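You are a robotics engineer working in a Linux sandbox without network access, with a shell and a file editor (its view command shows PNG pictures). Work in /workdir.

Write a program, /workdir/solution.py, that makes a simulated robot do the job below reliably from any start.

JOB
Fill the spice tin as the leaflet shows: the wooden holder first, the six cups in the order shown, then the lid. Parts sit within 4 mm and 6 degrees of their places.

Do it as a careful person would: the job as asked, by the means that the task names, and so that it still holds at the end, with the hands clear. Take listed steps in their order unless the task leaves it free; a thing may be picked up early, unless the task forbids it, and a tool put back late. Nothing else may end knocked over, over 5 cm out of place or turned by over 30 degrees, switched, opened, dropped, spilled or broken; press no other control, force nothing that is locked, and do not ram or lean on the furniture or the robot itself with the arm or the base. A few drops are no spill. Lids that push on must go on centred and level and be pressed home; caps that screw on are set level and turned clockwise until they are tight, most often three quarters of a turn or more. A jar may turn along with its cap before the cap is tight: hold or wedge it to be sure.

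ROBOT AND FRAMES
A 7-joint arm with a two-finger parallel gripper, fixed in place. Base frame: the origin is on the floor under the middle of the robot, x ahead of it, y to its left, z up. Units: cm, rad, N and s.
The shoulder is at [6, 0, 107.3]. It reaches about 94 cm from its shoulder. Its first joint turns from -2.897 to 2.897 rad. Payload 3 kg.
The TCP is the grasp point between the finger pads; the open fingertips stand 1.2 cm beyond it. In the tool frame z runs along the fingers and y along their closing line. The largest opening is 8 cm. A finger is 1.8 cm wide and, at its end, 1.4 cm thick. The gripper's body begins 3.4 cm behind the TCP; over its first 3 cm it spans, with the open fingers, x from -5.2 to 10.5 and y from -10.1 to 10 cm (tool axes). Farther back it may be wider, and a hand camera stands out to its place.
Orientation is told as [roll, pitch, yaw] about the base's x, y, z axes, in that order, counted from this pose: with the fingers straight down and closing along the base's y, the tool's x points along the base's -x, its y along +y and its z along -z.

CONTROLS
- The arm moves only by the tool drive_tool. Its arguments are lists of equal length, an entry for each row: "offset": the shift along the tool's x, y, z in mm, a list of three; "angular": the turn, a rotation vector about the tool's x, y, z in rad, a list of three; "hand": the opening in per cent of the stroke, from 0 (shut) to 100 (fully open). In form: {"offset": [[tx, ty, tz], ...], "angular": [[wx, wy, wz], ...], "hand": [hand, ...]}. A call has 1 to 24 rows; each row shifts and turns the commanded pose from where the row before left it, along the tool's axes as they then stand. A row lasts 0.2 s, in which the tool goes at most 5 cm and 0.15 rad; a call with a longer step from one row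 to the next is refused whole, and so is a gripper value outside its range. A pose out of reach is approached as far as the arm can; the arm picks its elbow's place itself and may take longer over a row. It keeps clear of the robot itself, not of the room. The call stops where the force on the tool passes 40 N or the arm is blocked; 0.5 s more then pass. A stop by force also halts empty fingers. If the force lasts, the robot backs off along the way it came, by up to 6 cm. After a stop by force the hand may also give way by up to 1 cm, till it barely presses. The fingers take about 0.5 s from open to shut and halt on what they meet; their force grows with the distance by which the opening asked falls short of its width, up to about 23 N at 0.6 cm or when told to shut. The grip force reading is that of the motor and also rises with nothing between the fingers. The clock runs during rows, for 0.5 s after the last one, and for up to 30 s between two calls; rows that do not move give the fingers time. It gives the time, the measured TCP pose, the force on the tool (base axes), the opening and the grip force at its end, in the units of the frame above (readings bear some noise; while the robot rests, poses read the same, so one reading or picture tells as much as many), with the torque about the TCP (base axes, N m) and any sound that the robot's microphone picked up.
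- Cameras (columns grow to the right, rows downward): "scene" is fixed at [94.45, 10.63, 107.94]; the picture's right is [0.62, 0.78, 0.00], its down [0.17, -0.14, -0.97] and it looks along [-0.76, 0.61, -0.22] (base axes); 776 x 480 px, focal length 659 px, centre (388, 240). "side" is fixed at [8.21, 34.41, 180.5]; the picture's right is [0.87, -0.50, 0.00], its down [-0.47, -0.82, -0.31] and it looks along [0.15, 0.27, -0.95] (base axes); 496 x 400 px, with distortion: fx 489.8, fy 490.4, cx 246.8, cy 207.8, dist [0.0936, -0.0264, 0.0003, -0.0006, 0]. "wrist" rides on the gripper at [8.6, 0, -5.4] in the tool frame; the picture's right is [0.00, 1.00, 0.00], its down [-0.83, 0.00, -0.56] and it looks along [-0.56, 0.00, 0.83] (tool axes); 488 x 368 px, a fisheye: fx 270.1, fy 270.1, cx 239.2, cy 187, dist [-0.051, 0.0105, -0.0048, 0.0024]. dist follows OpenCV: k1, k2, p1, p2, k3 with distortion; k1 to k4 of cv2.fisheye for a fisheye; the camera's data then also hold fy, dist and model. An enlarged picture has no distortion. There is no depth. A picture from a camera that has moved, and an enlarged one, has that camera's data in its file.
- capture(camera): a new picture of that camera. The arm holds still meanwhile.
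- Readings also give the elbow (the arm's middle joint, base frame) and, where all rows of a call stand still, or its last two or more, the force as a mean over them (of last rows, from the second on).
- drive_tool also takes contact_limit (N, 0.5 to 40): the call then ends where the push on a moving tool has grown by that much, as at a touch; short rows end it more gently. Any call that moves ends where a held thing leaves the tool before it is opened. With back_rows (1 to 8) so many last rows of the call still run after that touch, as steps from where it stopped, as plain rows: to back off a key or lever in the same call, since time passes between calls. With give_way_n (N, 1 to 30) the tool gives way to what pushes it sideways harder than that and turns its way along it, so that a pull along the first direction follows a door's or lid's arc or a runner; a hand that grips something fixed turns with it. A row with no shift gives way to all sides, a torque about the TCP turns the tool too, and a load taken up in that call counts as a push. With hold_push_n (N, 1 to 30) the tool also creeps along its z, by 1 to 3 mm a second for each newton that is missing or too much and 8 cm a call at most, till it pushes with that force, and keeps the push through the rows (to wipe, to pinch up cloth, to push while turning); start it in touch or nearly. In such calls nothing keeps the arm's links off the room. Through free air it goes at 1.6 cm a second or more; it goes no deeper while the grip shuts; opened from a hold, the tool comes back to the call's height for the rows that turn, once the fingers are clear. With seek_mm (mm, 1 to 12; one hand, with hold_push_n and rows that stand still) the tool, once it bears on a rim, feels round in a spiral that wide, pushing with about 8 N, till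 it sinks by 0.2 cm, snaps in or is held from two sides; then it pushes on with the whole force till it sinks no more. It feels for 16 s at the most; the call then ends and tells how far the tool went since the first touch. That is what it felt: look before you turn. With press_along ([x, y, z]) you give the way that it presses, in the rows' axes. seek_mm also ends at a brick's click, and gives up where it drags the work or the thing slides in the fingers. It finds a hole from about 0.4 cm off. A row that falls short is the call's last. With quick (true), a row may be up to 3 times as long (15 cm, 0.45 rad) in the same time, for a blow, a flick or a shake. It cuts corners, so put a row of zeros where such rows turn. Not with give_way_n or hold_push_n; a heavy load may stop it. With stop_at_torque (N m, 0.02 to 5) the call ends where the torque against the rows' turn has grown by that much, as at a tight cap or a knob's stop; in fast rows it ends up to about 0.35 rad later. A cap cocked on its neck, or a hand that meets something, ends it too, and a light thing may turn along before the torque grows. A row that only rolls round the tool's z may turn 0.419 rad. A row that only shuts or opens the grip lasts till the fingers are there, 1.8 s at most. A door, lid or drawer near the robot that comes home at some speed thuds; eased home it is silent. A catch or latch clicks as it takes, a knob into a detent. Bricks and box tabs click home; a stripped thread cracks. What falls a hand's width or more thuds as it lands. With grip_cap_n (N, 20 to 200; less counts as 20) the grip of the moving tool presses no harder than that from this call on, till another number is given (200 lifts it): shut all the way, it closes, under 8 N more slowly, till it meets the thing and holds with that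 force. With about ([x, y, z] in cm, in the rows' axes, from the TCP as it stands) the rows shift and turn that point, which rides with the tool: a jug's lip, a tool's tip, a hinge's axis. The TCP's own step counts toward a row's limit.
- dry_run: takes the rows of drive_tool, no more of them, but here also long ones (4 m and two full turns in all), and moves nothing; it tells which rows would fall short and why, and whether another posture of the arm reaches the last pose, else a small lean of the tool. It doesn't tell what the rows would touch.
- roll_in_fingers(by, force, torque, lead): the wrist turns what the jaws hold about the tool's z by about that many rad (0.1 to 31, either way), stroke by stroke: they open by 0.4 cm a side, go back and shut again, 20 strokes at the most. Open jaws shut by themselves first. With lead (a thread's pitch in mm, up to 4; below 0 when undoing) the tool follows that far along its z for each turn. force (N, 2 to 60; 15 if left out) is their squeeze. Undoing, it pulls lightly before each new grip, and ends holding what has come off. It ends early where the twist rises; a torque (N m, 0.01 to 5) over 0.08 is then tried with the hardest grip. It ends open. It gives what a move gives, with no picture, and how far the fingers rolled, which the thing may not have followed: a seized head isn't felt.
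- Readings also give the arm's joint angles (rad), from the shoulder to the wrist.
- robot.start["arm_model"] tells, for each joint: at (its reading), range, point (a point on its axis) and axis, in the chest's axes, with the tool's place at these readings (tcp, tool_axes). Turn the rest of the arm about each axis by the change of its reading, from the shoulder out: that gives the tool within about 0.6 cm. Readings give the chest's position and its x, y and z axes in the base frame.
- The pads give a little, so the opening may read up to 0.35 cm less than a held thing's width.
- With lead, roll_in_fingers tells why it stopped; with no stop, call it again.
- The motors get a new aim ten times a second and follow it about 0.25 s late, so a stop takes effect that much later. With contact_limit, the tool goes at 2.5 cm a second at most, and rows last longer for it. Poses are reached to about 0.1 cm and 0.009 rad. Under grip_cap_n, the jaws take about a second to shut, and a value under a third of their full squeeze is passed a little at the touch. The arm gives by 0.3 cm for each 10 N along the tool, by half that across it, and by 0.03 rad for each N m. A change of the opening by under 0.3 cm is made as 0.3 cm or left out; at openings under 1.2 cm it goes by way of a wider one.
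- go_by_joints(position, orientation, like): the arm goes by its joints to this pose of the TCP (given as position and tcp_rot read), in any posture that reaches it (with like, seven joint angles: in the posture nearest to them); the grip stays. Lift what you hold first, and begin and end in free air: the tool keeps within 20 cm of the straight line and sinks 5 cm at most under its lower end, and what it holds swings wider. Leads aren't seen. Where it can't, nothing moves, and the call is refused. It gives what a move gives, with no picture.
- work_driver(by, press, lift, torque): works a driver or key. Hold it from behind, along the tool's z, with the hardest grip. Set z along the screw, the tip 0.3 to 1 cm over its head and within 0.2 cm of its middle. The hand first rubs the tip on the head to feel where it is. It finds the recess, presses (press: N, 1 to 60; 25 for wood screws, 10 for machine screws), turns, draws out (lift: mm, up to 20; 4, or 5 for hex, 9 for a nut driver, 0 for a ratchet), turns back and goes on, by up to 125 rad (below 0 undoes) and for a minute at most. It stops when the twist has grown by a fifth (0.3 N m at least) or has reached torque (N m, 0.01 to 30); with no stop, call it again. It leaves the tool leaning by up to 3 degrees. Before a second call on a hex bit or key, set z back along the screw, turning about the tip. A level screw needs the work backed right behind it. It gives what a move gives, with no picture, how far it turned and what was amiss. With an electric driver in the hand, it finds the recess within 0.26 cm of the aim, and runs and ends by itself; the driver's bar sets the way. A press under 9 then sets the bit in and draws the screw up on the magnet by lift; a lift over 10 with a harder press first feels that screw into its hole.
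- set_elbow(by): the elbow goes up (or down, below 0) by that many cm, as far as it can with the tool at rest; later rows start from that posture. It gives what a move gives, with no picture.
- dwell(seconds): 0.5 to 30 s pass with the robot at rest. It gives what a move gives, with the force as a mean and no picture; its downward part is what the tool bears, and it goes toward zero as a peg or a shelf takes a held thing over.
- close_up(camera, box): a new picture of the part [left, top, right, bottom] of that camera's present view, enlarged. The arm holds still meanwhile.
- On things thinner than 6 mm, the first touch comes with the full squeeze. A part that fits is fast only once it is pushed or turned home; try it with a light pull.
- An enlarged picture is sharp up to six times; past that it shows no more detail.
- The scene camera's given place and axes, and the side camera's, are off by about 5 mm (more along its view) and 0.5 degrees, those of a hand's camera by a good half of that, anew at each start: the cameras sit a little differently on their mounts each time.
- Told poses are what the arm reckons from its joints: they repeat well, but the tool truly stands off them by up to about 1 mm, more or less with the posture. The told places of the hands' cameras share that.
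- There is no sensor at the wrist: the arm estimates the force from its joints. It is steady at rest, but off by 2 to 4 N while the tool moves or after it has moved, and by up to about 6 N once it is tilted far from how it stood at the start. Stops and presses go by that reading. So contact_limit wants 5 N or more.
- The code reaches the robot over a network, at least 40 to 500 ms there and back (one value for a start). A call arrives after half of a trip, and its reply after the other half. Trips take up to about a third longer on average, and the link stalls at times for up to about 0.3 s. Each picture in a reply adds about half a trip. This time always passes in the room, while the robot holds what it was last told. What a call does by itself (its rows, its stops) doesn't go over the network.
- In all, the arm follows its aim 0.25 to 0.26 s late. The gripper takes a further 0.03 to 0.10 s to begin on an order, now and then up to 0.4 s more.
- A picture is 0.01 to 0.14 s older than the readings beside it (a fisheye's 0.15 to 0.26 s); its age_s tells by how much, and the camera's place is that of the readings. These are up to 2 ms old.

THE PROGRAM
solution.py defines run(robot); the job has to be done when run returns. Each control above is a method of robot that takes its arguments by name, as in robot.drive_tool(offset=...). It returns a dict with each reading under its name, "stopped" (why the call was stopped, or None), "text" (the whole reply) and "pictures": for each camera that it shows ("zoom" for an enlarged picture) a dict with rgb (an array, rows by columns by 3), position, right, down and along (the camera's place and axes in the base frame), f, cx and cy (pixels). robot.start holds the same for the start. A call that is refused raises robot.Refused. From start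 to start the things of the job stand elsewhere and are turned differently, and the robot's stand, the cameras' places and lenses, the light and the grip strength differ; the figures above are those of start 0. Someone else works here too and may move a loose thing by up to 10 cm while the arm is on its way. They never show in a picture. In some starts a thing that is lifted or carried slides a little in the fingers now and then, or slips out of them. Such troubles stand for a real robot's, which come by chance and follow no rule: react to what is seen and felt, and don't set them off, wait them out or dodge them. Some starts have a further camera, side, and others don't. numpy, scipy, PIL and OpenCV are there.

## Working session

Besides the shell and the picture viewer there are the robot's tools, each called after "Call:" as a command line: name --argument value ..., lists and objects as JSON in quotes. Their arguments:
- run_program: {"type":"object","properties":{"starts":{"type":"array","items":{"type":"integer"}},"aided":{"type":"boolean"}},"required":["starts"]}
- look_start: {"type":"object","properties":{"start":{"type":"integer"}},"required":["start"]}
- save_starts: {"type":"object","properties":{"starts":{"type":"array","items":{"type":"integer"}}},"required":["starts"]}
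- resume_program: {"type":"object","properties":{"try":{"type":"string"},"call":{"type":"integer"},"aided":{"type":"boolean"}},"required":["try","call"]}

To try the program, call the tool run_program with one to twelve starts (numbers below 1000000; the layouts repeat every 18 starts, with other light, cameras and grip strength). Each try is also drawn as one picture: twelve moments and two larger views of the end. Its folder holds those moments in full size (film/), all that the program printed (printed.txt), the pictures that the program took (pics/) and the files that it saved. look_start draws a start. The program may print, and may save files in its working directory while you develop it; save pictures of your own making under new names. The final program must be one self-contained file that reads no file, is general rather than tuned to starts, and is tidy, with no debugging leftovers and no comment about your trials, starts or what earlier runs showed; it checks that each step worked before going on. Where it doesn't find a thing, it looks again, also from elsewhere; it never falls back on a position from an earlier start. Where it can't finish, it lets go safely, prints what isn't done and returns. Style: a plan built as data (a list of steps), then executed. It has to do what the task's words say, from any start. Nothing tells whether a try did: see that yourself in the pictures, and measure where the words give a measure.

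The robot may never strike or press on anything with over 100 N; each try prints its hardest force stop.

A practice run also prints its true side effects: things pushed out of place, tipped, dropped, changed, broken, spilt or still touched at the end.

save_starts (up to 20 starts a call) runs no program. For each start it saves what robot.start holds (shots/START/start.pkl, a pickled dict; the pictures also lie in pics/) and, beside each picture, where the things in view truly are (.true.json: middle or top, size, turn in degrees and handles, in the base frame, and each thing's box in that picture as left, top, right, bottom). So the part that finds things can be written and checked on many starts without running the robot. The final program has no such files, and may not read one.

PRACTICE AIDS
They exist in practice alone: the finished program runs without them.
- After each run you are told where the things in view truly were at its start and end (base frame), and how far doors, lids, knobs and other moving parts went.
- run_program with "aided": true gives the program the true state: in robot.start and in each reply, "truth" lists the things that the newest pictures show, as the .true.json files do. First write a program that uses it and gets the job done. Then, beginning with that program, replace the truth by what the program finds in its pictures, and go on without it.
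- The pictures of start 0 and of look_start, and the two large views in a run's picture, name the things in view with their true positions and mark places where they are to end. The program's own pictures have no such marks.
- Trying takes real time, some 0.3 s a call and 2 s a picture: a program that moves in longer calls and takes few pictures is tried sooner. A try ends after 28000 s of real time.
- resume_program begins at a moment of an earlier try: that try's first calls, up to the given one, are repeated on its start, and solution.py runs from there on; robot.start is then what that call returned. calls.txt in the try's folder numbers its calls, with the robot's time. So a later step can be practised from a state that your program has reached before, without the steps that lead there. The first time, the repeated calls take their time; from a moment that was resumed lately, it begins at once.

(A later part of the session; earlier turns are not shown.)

Call:
run_program --starts '[67,71,78,79,80,81,82,83]' --aided true

```text
start 67: the program ran to its end; ended at 1290 s after 647 calls; force stops 0; side effects: none; picture: runs/032_start67/film.png
truly, at the start (base frame, cm): spice tin middle [54.2, 28.4, 76.6], turned -131.0 degrees; wooden cup holder middle [37.8, 44.6, 76.1], turned 48.0 degrees; turmeric cup middle [53.3, -0.8, 76.1], turned -59.0 degrees; chilli cup middle [21.5, 40.3, 76.1], turned -140.0 degrees; fennel cup middle [63.6, 0.0, 76.1], turned 142.0 degrees; cumin cup middle [35.2, 13.3, 76.1], turned -66.0 degrees; mustard cup middle [45.4, 10.2, 76.1], turned 143.0 degrees; salt cup middle [27.0, 30.2, 76.1], turned 29.0 degrees; spice tin lid middle [75.1, 13.4, 75.6], turned 113.0 degrees; leaflet middle [73.8,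 50.1, 87.3], turned -46.0 degrees
truly, at the end (base frame, cm): spice tin middle [54.2, 28.4, 76.6], turned -131.0 degrees; wooden cup holder middle [54.2, 28.4, 76.5], turned 10.0 degrees; turmeric cup middle [58.3, 23.6, 76.5], turned -115.0 degrees; chilli cup middle [60.3, 29.6, 76.5], turned 165.0 degrees; fennel cup middle [56.3, 34.3, 76.5], turned -103.0 degrees; cumin cup middle [50.2, 33.2, 76.5], turned -137.0 degrees; mustard cup middle [48.1, 27.4, 76.5], turned -41.0 degrees; salt cup middle [52.1, 22.7, 76.5], turned 68.0 degrees; spice tin lid middle [54.2, 28.4, 80.2], turned 146.0 degrees
holder: it slipped out of the fingers
holder: it slipped out of the fingers
cumin: injected drop
cumin: it slipped out of the fingers
cumin: it had tipped over
fennel: injected drop
salt: injected drop
lid: it slipped out of the fingers
The tin is filled and its lid is on.

start 71: the program ran to its end; ended at 1851 s after 1003 calls; force stops 0; side effects: none; picture: runs/032_start71/film.png
truly, at the start (base frame, cm): spice tin middle [15.4, 69.8, 76.6], turned 176.0 degrees; wooden cup holder middle [-8.6, 68.3, 76.1], turned -173.0 degrees; turmeric cup middle [26.3, 53.6, 76.1], turned 23.0 degrees; chilli cup middle [-16.4, 48.5, 76.1], turned 135.0 degrees; fennel cup middle [45.8, 53.5, 76.1], turned 22.0 degrees; cumin cup middle [9.8, 52.6, 76.1], turned -179.0 degrees; mustard cup middle [18.4, 52.3, 76.1], turned 179.0 degrees; salt cup middle [-7.1, 51.7, 76.1], turned 101.0 degrees; spice tin lid middle [40.2, 73.8, 75.6], turned -179.0 degrees
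truly, at the end (base frame, cm): spice tin middle [15.4, 69.8, 76.6], turned 176.0 degrees; wooden cup holder middle [15.3, 69.9, 76.5], turned -178.0 degrees; turmeric cup middle [21.5, 70.1, 76.5], turned -55.0 degrees; chilli cup middle [18.3, 75.4, 76.5], turned 87.0 degrees; fennel cup middle [12.1, 75.2, 76.5], turned 89.0 degrees; cumin cup middle [9.2, 69.7, 76.5], turned -37.0 degrees; mustard cup middle [12.4, 64.5, 76.5], turned -45.0 degrees; salt cup middle [18.5, 64.7, 76.5], turned -144.0 degrees; spice tin lid middle [15.4, 69.8, 80.2], turned -157.0 degrees
chilli: it slipped out of the fingers
cumin: injected drop
cumin: it had tipped over
salt: injected drop
salt: it had tipped over
salt: it had tipped over
mustard: injected drop
mustard: it had tipped over
mustard: it had tipped over
The tin is filled and its lid is on.

start 78: the program ran to its end; ended at 856 s after 545 calls; force stops 0; side effects: none; picture: runs/032_start78/film.png
truly, at the start (base frame, cm): spice tin middle [13.3, 67.0, 76.6], turned 84.0 degrees; wooden cup holder middle [-13.3, 67.4, 76.1], turned -37.0 degrees; turmeric cup middle [31.2, 50.1, 76.1], turned 101.0 degrees; chilli cup middle [-14.6, 49.0, 76.1], turned 114.0 degrees; fennel cup middle [47.5, 51.5, 76.1], turned 1.0 degrees; cumin cup middle [14.2, 48.6, 76.1], turned -98.0 degrees; mustard cup middle [22.5, 48.5, 76.1], turned -56.0 degrees; salt cup middle [-3.5, 48.4, 76.1], turned 88.0 degrees; spice tin lid middle [40.7, 68.1, 75.6], turned 99.0 degrees
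truly, at the end (base frame, cm): spice tin middle [13.3, 67.0, 76.6], turned 84.0 degrees; wooden cup holder middle [13.3, 67.1, 76.5], turned -57.0 degrees; turmeric cup middle [19.5, 67.4, 76.5], turned 30.0 degrees; chilli cup middle [16.2, 72.6, 76.5], turned 23.0 degrees; fennel cup middle [9.9, 72.2, 76.5], turned 74.0 degrees; cumin cup middle [7.1, 66.7, 76.5], turned 28.0 degrees; mustard cup middle [10.5, 61.5, 76.5], turned 118.0 degrees; salt cup middle [16.8, 61.9, 76.5], turned 61.0 degrees; spice tin lid middle [13.3, 67.0, 80.2], turned 122.0 degrees
chilli: injected drop
chilli: it had tipped over
chilli: it had tipped over
cumin: injected drop
salt: injected drop
The tin is filled and its lid is on.

start 79: the program ran to its end; ended at 1172 s after 671 calls; force stops 1, the hardest at 40 N; side effects: none; picture: runs/032_start79/film.png
truly, at the start (base frame, cm): spice tin middle [23.0, 66.5, 76.6], turned 180.0 degrees; wooden cup holder middle [0.6, 62.2, 76.1], turned 93.0 degrees; turmeric cup middle [36.2, 48.1, 76.1], turned 94.0 degrees; chilli cup middle [-3.6, 45.8, 76.1], turned 95.0 degrees; fennel cup middle [48.0, 48.4, 76.1], turned -133.0 degrees; cumin cup middle [19.8, 51.4, 76.1], turned 117.0 degrees; mustard cup middle [29.0, 50.3, 76.1], turned -172.0 degrees; salt cup middle [3.8, 45.2, 76.1], turned -169.0 degrees; spice tin lid middle [46.0, 68.1, 75.6], turned -173.0 degrees
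truly, at the end (base frame, cm): spice tin middle [23.0, 66.5, 76.6], turned 180.0 degrees; wooden cup holder middle [23.1, 66.6, 76.5], turned 59.0 degrees; turmeric cup middle [29.3, 66.5, 76.5], turned 2.0 degrees; chilli cup middle [26.3, 71.9, 76.5], turned 66.0 degrees; fennel cup middle [20.1, 72.0, 76.5], turned -63.0 degrees; cumin cup middle [16.9, 66.7, 76.5], turned -147.0 degrees; mustard cup middle [19.8, 61.3, 76.5], turned -12.0 degrees; salt cup middle [26.0, 61.2, 76.5], turned -160.0 degrees; spice tin lid middle [23.1, 66.5, 80.2], turned -150.0 degrees
chilli: injected drop
turmeric: injected drop
salt: injected drop
salt: the hand has touched something
salt: it had tipped over
mustard: it is not between the fingers
lid: it slipped out of the fingers
The tin is filled and its lid is on.

start 80: the program ran to its end; ended at 1712 s after 961 calls; force stops 0; side effects: none; picture: runs/032_start80/film.png
truly, at the start (base frame, cm): spice tin middle [70.1, 41.5, 76.6], turned -48.0 degrees; wooden cup holder middle [54.1, 69.5, 76.1], turned -100.0 degrees; turmeric cup middle [76.2, 6.1, 76.1], turned 66.0 degrees; chilli cup middle [39.0, 55.9, 76.1], turned 15.0 degrees; fennel cup middle [68.9, 19.6, 76.1], turned 28.0 degrees; cumin cup middle [51.8, 32.7, 76.1], turned 139.0 degrees; mustard cup middle [61.2, 24.3, 76.1], turned 4.0 degrees; salt cup middle [42.6, 42.1, 76.1], turned 34.0 degrees; spice tin lid middle [89.2, 26.4, 75.6], turned -137.0 degrees
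truly, at the end (base frame, cm): spice tin middle [70.1, 41.5, 76.6], turned -48.0 degrees; wooden cup holder middle [70.2, 41.6, 76.5], turned -107.0 degrees; turmeric cup middle [74.5, 37.0, 76.5], turned 143.0 degrees; chilli cup middle [76.2, 43.0, 76.5], turned 161.0 degrees; fennel cup middle [72.1, 47.5, 76.5], turned 85.0 degrees; cumin cup middle [65.9, 46.1, 76.5], turned -134.0 degrees; mustard cup middle [64.1, 40.1, 76.5], turned 172.0 degrees; salt cup middle [68.4, 35.6, 76.5], turned 145.0 degrees; spice tin lid middle [70.2, 41.6, 80.2], turned -114.0 degrees
chilli: injected drop
chilli: it had tipped over
chilli: it had tipped over
turmeric: injected drop
turmeric: it had tipped over
turmeric: it had tipped over
salt: injected drop
salt: it had tipped over
salt: it had tipped over
The tin is filled and its lid is on.

start 81: the program ran to its end; ended at 943 s after 608 calls; force stops 0; side effects: none; picture: runs/032_start81/film.png
truly, at the start (base frame, cm): spice tin middle [26.2, 63.4, 76.6], turned 174.0 degrees; wooden cup holder middle [0.8, 58.8, 76.1], turned -174.0 degrees; turmeric cup middle [35.8, 45.9, 76.1], turned -2.0 degrees; chilli cup middle [-3.2, 42.3, 76.1], turned 178.0 degrees; fennel cup middle [51.4, 41.8, 76.1], turned 49.0 degrees; cumin cup middle [17.5, 43.1, 76.1], turned -74.0 degrees; mustard cup middle [26.0, 47.5, 76.1], turned 169.0 degrees; salt cup middle [6.3, 43.1, 76.1], turned 26.0 degrees; spice tin lid middle [52.0, 61.6, 75.6], turned 173.0 degrees
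truly, at the end (base frame, cm): spice tin middle [26.2, 63.4, 76.6], turned 174.0 degrees; wooden cup holder middle [26.2, 63.6, 76.5], turned 172.0 degrees; turmeric cup middle [32.3, 62.8, 76.5], turned -143.0 degrees; chilli cup middle [30.0, 68.5, 76.5], turned 170.0 degrees; fennel cup middle [23.9, 69.3, 76.5], turned 116.0 degrees; cumin cup middle [20.1, 64.4, 76.5], turned 13.0 degrees; mustard cup middle [22.4, 58.7, 76.5], turned -49.0 degrees; salt cup middle [28.5, 57.8, 76.5], turned 37.0 degrees; spice tin lid middle [26.2, 63.6, 80.2], turned -165.0 degrees
chilli: injected drop
turmeric: injected drop
mustard: injected drop
mustard: it had tipped over
mustard: it had tipped over
The tin is filled and its lid is on.

start 82: the program ran to its end; ended at 768 s after 477 calls; force stops 0; side effects: none; picture: runs/032_start82/film.png
truly, at the start (base frame, cm): spice tin middle [21.0, 60.4, 76.6], turned 168.0 degrees; wooden cup holder middle [-5.4, 59.6, 76.1], turned -17.0 degrees; turmeric cup middle [23.9, 43.5, 76.1], turned 168.0 degrees; chilli cup middle [4.4, 43.1, 76.1], turned 98.0 degrees; fennel cup middle [45.8, 40.3, 76.1], turned -98.0 degrees; cumin cup middle [14.0, 42.9, 76.1], turned -110.0 degrees; mustard cup middle [32.7, 37.1, 76.1], turned 150.0 degrees; salt cup middle [4.8, 35.5, 76.1], turned -88.0 degrees; spice tin lid middle [50.8, 56.0, 75.6], turned 96.0 degrees
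truly, at the end (base frame, cm): spice tin middle [21.0, 60.4, 76.6], turned 168.0 degrees; wooden cup holder middle [21.0, 60.5, 76.5], turned -64.0 degrees; turmeric cup middle [27.2, 60.1, 76.5], turned 83.0 degrees; chilli cup middle [24.5, 65.6, 76.5], turned 68.0 degrees; fennel cup middle [18.3, 66.1, 76.5], turned 56.0 degrees; cumin cup middle [14.9, 60.9, 76.5], turned -19.0 degrees; mustard cup middle [17.5, 55.3, 76.5], turned 52.0 degrees; salt cup middle [23.6, 55.0, 76.5], turned -60.0 degrees; spice tin lid middle [21.0, 60.4, 80.2], turned 132.0 degrees
fennel: injected drop
salt: injected drop
mustard: injected drop
mustard: it had tipped over
The tin is filled and its lid is on.

start 83: the program ran to its end; ended at 726 s after 461 calls; force stops 0; side effects: none; picture: runs/032_start83/film.png
truly, at the start (base frame, cm): spice tin middle [17.1, 56.0, 76.6], turned -172.0 degrees; wooden cup holder middle [-7.8, 59.8, 76.1], turned 14.0 degrees; turmeric cup middle [43.9, 43.1, 76.1], turned -33.0 degrees; chilli cup middle [-14.0, 42.2, 76.1], turned -82.0 degrees; fennel cup middle [33.6, 43.0, 76.1], turned -52.0 degrees; cumin cup middle [14.8, 35.8, 76.1], turned 18.0 degrees; mustard cup middle [23.7, 39.0, 76.1], turned 168.0 degrees; salt cup middle [5.1, 40.4, 76.1], turned 86.0 degrees; spice tin lid middle [43.3, 63.6, 75.6], turned -172.0 degrees
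truly, at the end (base frame, cm): spice tin middle [17.1, 56.0, 76.6], turned -172.0 degrees; wooden cup holder middle [17.1, 56.0, 76.5], turned -1.0 degrees; turmeric cup middle [23.3, 55.8, 76.5], turned -169.0 degrees; chilli cup middle [20.3, 61.3, 76.5], turned 163.0 degrees; fennel cup middle [14.1, 61.5, 76.5], turned 12.0 degrees; cumin cup middle [10.9, 56.1, 76.5], turned 116.0 degrees; mustard cup middle [13.8, 50.7, 76.5], turned 12.0 degrees; salt cup middle [20.0, 50.6, 76.5], turned 98.0 degrees; spice tin lid middle [17.1, 56.0, 80.2], turned -144.0 degrees
chilli: injected drop
turmeric: injected drop
turmeric: it had tipped over
salt: it slipped out of the fingers
mustard: injected drop
The tin is filled and its lid is on.
```

```bash
cd /workdir && grep -l 'passed its limit' runs/0[0-3]*/dev.txt | tr '\n' ' '; echo; grep -h -B3 -A2 'passed its limit' runs/032_start79/dev.txt | cut -c1-250; grep -h 'passed its limit' runs/0[1-3]*/dev.txt | cut -c1-200; echo; grep -c ' mv lift' runs/0[1-3]*/dev.txt | awk -F: '{s+=$2} END{print s, "lifts"}'; grep -n -i 'force' runs/032_start79/calls.txt | head -3
```

```text
runs/009_start0/dev.txt runs/030_start72/dev.txt runs/031_start74/dev.txt runs/032_start79/dev.txt 
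#57 pick turm OK q [0.89, 0.89, 0.89, 0.89] at [42.29 54.77 78.25] d [-0.04  0.02  0.  ] tilt [-0.  0.] yaw -0.0 f679 TRUE err [-0.11  0.07  0.05] tilt 0 inhand [-0.04  0.03 -0.03]
     mv pick t237 n2  to [42.29 54.73 78.23] tw -0.03 lean 0.00 err [-0.   -0.04 -0.02] 0.002 F [ 1.2 -0.1 -0.2] op 6.9 j3 -0.13 j7 -0.07   
     mv pick t238 n2  to [42.29 54.73 78.23] tw -0.03 lean 0.00 err [-0.   -0.03 -0.02] 0.002 F [ 1.3 -0.1 -0.2] op 5.4 j3 -0.13 j7 -0.07   
     mv pick t239 n2  to [42.3  54.7  78.27] tw -0.03 lean 0.00 err [ 0.01 -0.06  0.02] 0.006 F [ 1.4 -0.1 -0.6] op 5.1 j3 -0.13 j7 -0.06  stopped in row 1: the force on the tool passed its limit at  
     mv pick t240 n2  to [42.3  54.7  78.26] tw -0.03 lean 0.00 err [-0.   -0.   -0.01] 0.000 F [ 1.5 -0.1 -0.6] op 5.1 j3 -0.13 j7 -0.06   
     mv lift t242 n6  to [42.37 54.73 85.13] tw -0.03 lean 0.00 err [0.07 0.03 0.01] 0.000 F [ 1.5 -0.3 -1.7] op 5.08 j3 -0.14 j7 -0.04   
     mv pick t250 n2  to [-12.59  52.36  78.22] tw 0.00 lean 0.00 err [-0.    0.02  0.02] 0.004 F [-0.8 -0.9  0.7] op 5.03 j3 0.09 j7 0.07  stopped in row 2: the force on the tool passed its limit at 
     mv pick t488 n2  to [18.12 55.87 78.23] tw 0.04 lean -0.00 err [0.03 0.01 0.03] 0.004 F [-1.2 -1.2  0.4] op 5.01 j3 -0.01 j7 -0.04  stopped in row 1: the force on the tool passed its limit at  
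     mv pick t239 n2  to [42.3  54.7  78.27] tw -0.03 lean 0.00 err [ 0.01 -0.06  0.02] 0.006 F [ 1.4 -0.1 -0.6] op 5.1 j3 -0.13 j7 -0.06  stopped in row 1: the force on the tool passed its limit at  

688 lifts
```

```bash
cd /workdir && cat build.sh && wc -l src/*.py && cat src/10_geometry.py src/20_vision.py
```

```text
#!/bin/sh
cd /workdir
if [ "$1" = final ]; then cat src/[0-9]*.py > solution.py; else cat src/[0-9]*.py dev/tail.py > solution.py; fi
if [ "$1" = inject ]; then python -c "print(open('dev/inject.py').read() % open('dev/faults.txt').read())" >> solution.py; fi
python -c "import ast;ast.parse(open('solution.py').read())" && wc -l solution.py
  124 src/10_geometry.py
  289 src/20_vision.py
   74 src/25_fallen.py
  160 src/30_arm.py
   96 src/40_grip.py
  154 src/50_eye.py
  396 src/60_job.py
 1293 total
"""Fill the spice tin as its leaflet shows: the holder, the six cups, then the lid.

Every part is found with the hand camera, measured again in the fingers, lowered under a
force guard and checked in a new picture. Units: cm, rad, N. Poses are 4 x 4 matrices.
"""
from contextlib import suppress
from dataclasses import dataclass

import cv2
import numpy as np
from scipy.optimize import least_squares
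from scipy.spatial.transform import Rotation

UP = np.array([0.0, 0.0, 1.0])


# ---------------------------------------------------------------- poses

def frame(position=(0, 0, 0), turn=(0, 0, 0)):
    """The pose with this position and rotation vector."""
    pose = np.eye(4)
    pose[:3, :3] = Rotation.from_rotvec(turn).as_matrix()
    pose[:3, 3] = position
    return pose


def nudge(pose, shift=(0, 0, 0), turn=(0, 0, 0)):
    """The pose shifted along, and turned on the spot about, the base's axes."""
    moved = frame(pose[:3, 3] + shift, turn)
    moved[:3, :3] = moved[:3, :3] @ pose[:3, :3]
    return moved


def at_height(pose, height):
    return nudge(pose, (height - pose[2, 3]) * UP)


def carry(pose, points):
    return points @ pose[:3, :3].T + pose[:3, 3]


def relative(pose, other):
    return np.linalg.inv(pose) @ other


def unit(vectors):
    return vectors / (np.linalg.norm(vectors, axis=-1, keepdims=True) + 1e-12)


def bearing(vector):
    return np.arctan2(vector[1], vector[0])


def direction(angle):
    return np.array([np.cos(angle), np.sin(angle), 0.0])


def wrap(angle, period=2 * np.pi):
    return (angle + period / 2) % period - period / 2


def tilt(pose):
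    return np.arccos(np.clip(pose[2, 2], -1, 1))


def apart(pose, other):
    """Distance between two poses as seen from above."""
    return np.linalg.norm(pose[:2, 3] - other[:2, 3])


def difference(pose, other):
    """Distance and angle between two poses."""
    change = relative(pose, other)
    return np.array([np.linalg.norm(change[:3, 3]), Rotation.from_matrix(change[:3, :3]).magnitude()])


def circle(centre, radius, count):
    angles = np.linspace(0, 2 * np.pi, count, endpoint=False)
    return centre + radius * np.column_stack([np.cos(angles), np.sin(angles), 0 * angles])


# ---------------------------------------------------------------- parts

@dataclass(frozen=True)
class Shape:
    """A round part. Its origin is the middle of its top face's edges, z points up."""
    rings: tuple            # visible circular edges: x, y, z, radius
    solids: tuple           # tubes about its axis: inner radius, outer radius, bottom, top
    foot: float             # from the origin down to what it stands on
    grip_z: float = 0.0     # height at which the fingers take it
    width: float = 0.0      # its width there
    turns: int = 72         # in how many turns about its axis it counts as the same

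    @property
    def radius(self):
        return self.rings[0][3]


# The holder's holes by their hour in the leaflet's view from above; its x points to twelve.
HOLES = {hour: 6.2 * direction(-hour * np.pi / 6) for hour in range(1, 12, 2)}
CUP = Shape(rings=((0, 0, 0, 2.6), (0, 0, 0, 2.49)),
            solids=((0, 2.6, -4.2, 0),), foot=4.2, grip_z=0.0, width=5.1)
HOLDER = Shape(rings=((0, 0, 0, 9.4), *((*hole, 2.7) for hole in HOLES.values())),
               solids=((0, 9.4, -1.6, 0), (0, 1.25, 0, 2.7)), foot=1.6, grip_z=2.0, width=2.5, turns=6)
LID = Shape(rings=((0, 0, 0, 10.05), (0, 0, 0, 8.54)),
            solids=((8.5, 10.05, -0.85, 0), (0, 1.25, 0, 2.45)), foot=0.85, grip_z=1.8, width=2.5)
TIN = Shape(rings=((0, 0, 0, 10.0), (0, 0, 0, 9.755)), solids=((9.75, 10.0, -5.1, 0),), foot=5.1)
SPICES = ("chilli", "turmeric", "cumin", "fennel", "salt", "mustard")
SHAPES = {"tin": TIN, "holder": HOLDER, "lid": LID, **dict.fromkeys(SPICES, CUP)}
TABLE_HEIGHT = 74.0         # nominal; every part's height is measured


def distance_to(bodies, points):
    """Distance of each point from the nearest of the bodies, given as (shape, pose)."""
    nearest = np.full(points.shape[:-1], np.inf)
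    for shape, pose in bodies:
        local = (points - pose[:3, 3]) @ pose[:3, :3]
        radius, height = np.hypot(local[..., 0], local[..., 1]), local[..., 2]
        for inner, outer, bottom, top in shape.solids:
            across = np.maximum(radius - outer, inner - radius if inner else -np.inf)
            along = np.maximum(height - top, bottom - height)
            outside = np.hypot(np.maximum(across, 0), np.maximum(along, 0))
            nearest = np.minimum(nearest, outside + np.minimum(np.maximum(across, along), 0))
    return nearest


# ---------------------------------------------------------------- pictures

VIVID = 2 * np.eye(3) - 1 / 3     # doubles hue against brightness: steel differs little else


def edge_field(image, blur, caution=6.0):
    """Edge direction (as a doubled angle) at every pixel, of length 0 (flat) to 1 (clear)."""
    image = cv2.GaussianBlur(cv2.transform(image, VIVID), (0, 0), blur)
    slope = cv2.Sobel(image, -1, 1, 0) + 1j * cv2.Sobel(image, -1, 0, 1)
    power = (np.abs(slope) ** 2).sum(-1)
    grain = np.median(power[power > 0]) if power.any() else 1.0
    field = (slope ** 2).sum(-1) / (power + caution * (grain + 10))
    return np.dstack([field.real, field.imag]).astype(np.float32)


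def read_at(image, pixels):
    """Values of an image at any array of pixel positions; zero outside of it."""
    flat = pixels.reshape(-1, 2).astype(np.float32)
    padded = np.resize(flat, (-(-len(flat) // 1000), 1000, 2))
    values = cv2.remap(image, padded, None, cv2.INTER_LINEAR)
    return values.reshape(-1, image.shape[2])[:len(flat)].reshape(*pixels.shape[:-1], -1)


def told_pose(picture):
    """The pose of a picture's camera as the robot tells it."""
    axes = np.column_stack([picture[axis] for axis in ("right", "down", "along")])
    return frame(picture["position"], Rotation.from_matrix(axes).as_rotvec())


def project(lens, camera, points):
    """Pixel positions of points, for a picture's lens at a camera pose."""
    x, y, z = np.moveaxis((points - camera[:3, 3]) @ camera[:3, :3], -1, 0)
    if lens.get("model") == "fisheye":
        across = np.hypot(x, y) + 1e-9
        angle = np.arctan2(across, z)
        scale = angle * np.polyval([*lens["dist"][::-1], 1], np.minimum(angle, 1.3) ** 2) / across
    else:
        scale = 1 / np.maximum(z, 1e-3)
        if lens.get("model") == "radial":
            spread = np.minimum((x * x + y * y) * scale ** 2, 1)
            scale = scale * np.polyval([lens["dist"][1], lens["dist"][0], 1], spread)
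    return np.stack([lens["f"] * x * scale + lens["cx"] - 0.5,
                     lens.get("fy", lens["f"]) * y * scale + lens["cy"] - 0.5], -1)


def finger_thickness(depth):
    """How thick a finger is at this depth along the tool's z."""
    return np.interp(depth, [-2.1, -0.3, 1.2], [2.7, 1.75, 1.45])


class View:
    """A picture with its camera, and with the hand that stands in the way of that camera."""

    def __init__(self, picture, camera=None, tool=None, opening=0.0):
        self.picture, self.tool, self.opening = picture, tool, opening
        self.camera = told_pose(picture) if camera is None else camera
        self.image = picture["rgb"].astype(np.float32)
        self.smooth = cv2.GaussianBlur(self.image, (0, 0), 0.8)
        self.field = edge_field(self.image, 0.9)

    def project(self, points):
        return project(self.picture, self.camera, points)

    def sees(self, points, bodies=()):
        """Which points lie in the picture, hidden by neither the hand nor the bodies."""
        pixels = self.project(points)
        size = np.array(self.image.shape[1::-1])
        seen = np.all((pixels > 4) & (pixels < size - 5), -1)
        if self.picture.get("model") == "fisheye":
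            seen &= np.linalg.norm(pixels - size / 2, axis=-1) < 0.56 * size[0]
        rays = self.camera[:3, 3] - points
        if self.tool is not None:
            eye, ahead = relative(self.tool, self.camera)[:3, 3], -rays @ self.tool[:3, :3]
            for depth in (1.2, 0.7, 0.1, -0.5, -1.3, -2.1, -3.3):
                share = (depth - eye[2]) / np.maximum(ahead[..., 2], 1e-6)
                x, y = eye[0] + share * ahead[..., 0], np.abs(eye[1] + share * ahead[..., 1])
                half = finger_thickness(depth) / 2
                finger = (np.abs(x) < 1.3) & (np.abs(y - self.opening / 2 - half) < half + 0.2)
                seen &= ~((share < 1) & (finger | ((depth < -3) & (x < 2.6))))
        steps = np.arange(0.1, 14, 0.25)
        along = points[..., None, :] + unit(rays)[..., None, :] * steps[:, None]
        margin = np.minimum(0.12, 0.2 * steps - 0.05)
        return seen & np.all(distance_to(bodies, along) > margin, -1)

    def colour_at(self, points):
        return np.log(read_at(self.smooth, self.project(points)) + 4)

    def table_colour(self):
        """The colour of the table top, the greenest large area; None if none stands out."""
        colours = cv2.blur(self.image, (5, 5))[::3, ::3].reshape(-1, 3)
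        colours = np.log(colours[colours[:, 1] > 30] + 4)
        green = colours[:, 1] - colours[:, 0]
        neutral, greenest = np.percentile(green, [10, 94])
        return np.median(colours[np.abs(green - greenest) < 0.04], 0) if greenest - neutral > 0.12 else None


# ---------------------------------------------------------------- measuring a part

def outline(group, others=()):
    """Points along a group of bodies' edges, and the edges' directions there.

    The holder's edges are left out where a steel wall beside them mirrors the wood.
    """
    steel = [(shape, pose) for shape, pose in (*group, *others) if shape is not HOLDER]
    points, tangents = [], []
    for shape, pose in group:
        for x, y, z, radius in shape.rings:
            spokes = circle(np.zeros(3), 1.0, int(60 * radius ** 0.6))
            ring = carry(pose, [x, y, z] + radius * spokes)
            shown = distance_to(steel if shape is HOLDER else [], ring) > 0.6
            points.append(ring[shown])
            tangents.append(np.cross(UP, spokes[shown]) @ pose[:3, :3].T)
    return np.vstack(points), np.vstack(tangents)


def image_normals(view, points, tangents):
    along = unit(view.project(points + 0.01 * tangents) - view.project(points))
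    return np.stack([along[..., 1], -along[..., 0]], -1)


def edge_match(field, pixels, normals):
    """How well the edge field agrees with edges of these normals at these pixels."""
    doubled = np.stack([normals[..., 0] ** 2 - normals[..., 1] ** 2, 2 * normals.prod(-1)], -1)
    return (read_at(field, pixels) * doubled).sum(-1)


def search_change(view, points, tangents, pivot, spread):
    """The shift and turn within the spread that lay these edges best on the picture's.

    Random trials narrow down from a blurred edge field to a sharp one. They are drawn along
    the directions in which the edges' image changes independently.
    """
    random = np.random.default_rng()
    normals, arms = image_normals(view, points, tangents), points - pivot
    moves = [*np.eye(3), *(np.cross(axis, arms) for axis in np.eye(3))]
    rates = [((view.project(points + 0.01 * move) - view.project(points)) * normals).sum(-1) / 0.01
             for move in moves]
    _, gains, ways = np.linalg.svd(np.transpose(rates) * spread / len(points) ** 0.5, full_matrices=False)
    best, reach, blur = np.zeros((1, 6)), np.ones(6), max(1.5, gains[0] / 6)
    while True:
        trials = np.repeat(best, 1800 // len(best), 0)
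        trials = trials + (random.uniform(-1, 1, trials.shape) * reach) @ ways * spread
        trials = np.clip(np.vstack([best, trials]), -1.2 * spread, 1.2 * spread)
        turns = Rotation.from_rotvec(trials[:, 3:]).as_matrix().transpose(0, 2, 1)
        moved = arms @ turns + pivot + trials[:, None, :3]
        score = edge_match(cv2.GaussianBlur(view.field, (0, 0), blur), view.project(moved),
                           image_normals(view, moved, tangents @ turns)).mean(-1)
        best = trials[np.argsort(-score)[:24]]
        if blur < 0.8:
            return best[0]
        reach = np.minimum(reach, 1.2 * blur / (gains + 1e-9))
        blur /= 1.6


def nearest_edges(view, pixels, normals, window):
    """Where the picture's edge lies along each normal, and how clear it is (0 to 1)."""
    offsets = np.arange(-window - 1, window + 1.01, 0.25)
    profiles = read_at(view.smooth, pixels[:, None] + offsets[:, None] * normals[:, None])
    contrast = np.linalg.norm((profiles[:, 6:] - profiles[:, :-6]) @ VIVID, axis=-1)
    offsets = offsets[4:-4]
    before, here, after = contrast[:, :-2], contrast[:, 1:-1], contrast[:, 2:]
    peaks = np.where((here >= before) & (here > after), np.sqrt(here), 0)
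    pick = np.arange(len(pixels)), (peaks / (1 + (offsets / window) ** 2)).argmax(1)
    fine = 0.5 * (before - after)[pick] / np.minimum((before + after - 2 * here)[pick], -1e-6)
    found = pixels + (offsets[pick[1]] + 0.25 * np.clip(fine, -1, 1))[:, None] * normals
    return found, np.where(peaks[pick] > 0, np.clip(edge_match(view.field, found, normals), 0, 1), 0)


def fit(view, group, spread, others=()):
    """The motion that lays the edges of a rigid group of bodies on the picture's.

    The spread bounds its shift along the base's axes and its turn about them, at the first
    body. Returns the share of the visible edges that the picture confirms, and the motion.
    """
    spread, pivot = np.maximum(spread, 1e-4), group[0][1][:3, 3]
    points, tangents = outline(group, others)

    def motion(change):
        return frame(pivot + change[:3], change[3:]) @ frame(-pivot)

    def visible(change):
        moved = [(shape, motion(change) @ pose) for shape, pose in group]
        return np.flatnonzero(view.sees(carry(motion(change), points), [*moved, *others]))

    def misses(change):
        return ((view.project(carry(motion(change), points[seen])) - edges) * normals).sum(-1)

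    change, seen = np.zeros(6), visible(np.zeros(6))
    if len(seen) >= 50:
        few = seen[::max(1, len(seen) // 120)]
        change = search_change(view, points[few], tangents[few], pivot, spread)
        seen = visible(change)
    if len(seen) < 50:
        return 0.0, np.eye(4)
    for window in (2.5, 2.0, 1.5, 1.5):
        moved = carry(motion(change), points[seen])
        normals = image_normals(view, moved, tangents[seen] @ motion(change)[:3, :3].T)
        edges, clear = nearest_edges(view, view.project(moved), normals, window)
        for _ in range(3):
            weights = np.sqrt(clear / (1 + (misses(change) / (0.35 * window)) ** 2))
            change = least_squares(lambda c: np.r_[weights * misses(c), 2 * c / spread],
                                   change, x_scale=spread, method="lm", max_nfev=30).x
    return float(np.mean((np.abs(misses(change)) < 1.4) & (clear > 0.25))), motion(change)


def best_fit(view, group, spread, others):
    """As fit; short of a clear result, it also tries nearer by, and onward from the best so far."""
    quality, motion = 0.0, np.eye(4)
    for share, onward in ((1.0, False), (0.3, False), (0.08, False), (1.0, True)):
        start = motion if onward else np.eye(4)
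        found, further = fit(view, [(shape, start @ pose) for shape, pose in group], share * spread, others)
        if found > quality:
            quality, motion = found, further @ start
        if quality > 0.9:
            break
    return quality, motion


# ---------------------------------------------------------------- finding parts

# Against the table top: log red/green, log blue/green, log green; then the tolerance of each.
COLOURS = {
    "table": ((0.0, 0.0, -0.2), (0.09, 0.11, 1.2)),
    "steel": ((0.15, 0.09, 0.1), (0.08, 0.11, 0.9)),
    "wood": ((0.55, -0.22, -0.9), (0.22, 0.22, 0.8)),
    "chilli": ((1.05, 0.0, -1.25), (0.45, 0.25, 0.9)),
    "turmeric": ((0.47, -1.0, -0.35), (0.2, 0.42, 0.8)),
    "cumin": ((0.41, -0.18, -1.05), (0.13, 0.18, 0.75)),
    "fennel": ((0.04, -0.36, -0.65), (0.12, 0.2, 0.75)),
    "salt": ((0.16, 0.11, -0.05), (0.08, 0.1, 0.6)),
    "mustard": ((0.21, 0.12, -1.35), (0.14, 0.15, 0.6)),
}
# How a part looks from above: in each zone (from radius, to radius) a colour shows or does not.
ZONES = {
    "tin": (("table", False, 7.5, 9.7), ("table", True, 10.4, 11.4)),
    "holder": (("wood", True, 0, 3.3), ("wood", True, 8.7, 9.3), ("wood", False, 10.5, 11.5)),
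    "lid": (("steel", True, 8.7, 9.8), ("steel", False, 4.0, 7.8)),
    **{name: ((name, True, 0, 2.1), (name, False, 3.0, 3.8)) for name in SPICES},
}


def likeness(colours, name):
    """From 0 to 1: how much log colours, taken against the table's, look like the named one."""
    middle, tolerance = COLOURS[name]
    misses = (colours @ np.array([[1, -1, 0], [0, -1, 1], [0, 1, 0]]).T - middle) / tolerance
    return 1 / (1 + (misses ** 2).sum(-1) ** 2)


def spice_in(view, cup, table_colour):
    """The spice that the cup at this pose looks to hold."""
    points = np.vstack([circle(-0.3 * UP, radius, 24) for radius in (0.4, 0.9, 1.4)])
    colour = np.percentile(view.colour_at(carry(cup, points)), 70, axis=0) - table_colour
    return max(SPICES, key=lambda name: likeness(colour, name))


def spot(view, name, centre, span, table_colour, bodies=()):
    """Up to three places, on the level of the centre, that look like the part; the best first."""
    shape = SHAPES[name]
    pitch = 0.15 if shape is CUP else 0.2
    half = int((shape.radius + 2) / pitch)
    steps = pitch * np.arange(-int(span / pitch) - half, int(span / pitch) + half + 1)
    grid = centre + np.stack(np.broadcast_arrays(steps, steps[:, None], 0.0), -1)
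    seen = cv2.resize(view.sees(grid[::4, ::4], bodies).astype(np.float32), grid.shape[1::-1]) > 0.99
    pixels = view.project(grid)
    field = edge_field(read_at(view.image, pixels) * seen[..., None], 1.0)
    colours = np.log(read_at(view.smooth, pixels) + 4) - table_colour
    y, x = np.mgrid[-half:half + 1, -half:half + 1] * pitch
    radius, angle = np.hypot(x, y), 2 * np.arctan2(y, x)

    def gather(layer, kernel):
        return cv2.filter2D((layer * seen).astype(np.float32), -1, kernel)[half:-half, half:-half]

    def mean_over(zone, *layers):
        total = sum(gather(layer, zone * weight) for layer, weight in layers)
        return np.clip(total / np.maximum(gather(seen, zone), 0.4 * zone.sum()), 0, 1)

    rims = sum(np.exp(-0.5 * ((radius - ring[3]) / (1.2 * pitch)) ** 2)
               for ring in shape.rings if ring[:2] == (0, 0))
    score = mean_over(rims, (field[..., 0], np.cos(angle)), (field[..., 1], np.sin(angle)))
    for colour, shows, inner, outer in ZONES[name]:
        match = likeness(colours, colour)
        score *= mean_over(1.0 * ((radius >= inner) & (radius <= outer)), (match if shows else 1 - match, 1))
    places, grid, least = [], grid[half:-half, half:-half], max(0.06, 0.4 * score.max())
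    while len(places) < 3 and score.max() > least:
        places.append(grid[np.unravel_index(score.argmax(), score.shape)])
        score[np.linalg.norm(grid - places[-1], axis=-1) < 0.6 * shape.radius] = 0
    return places
```

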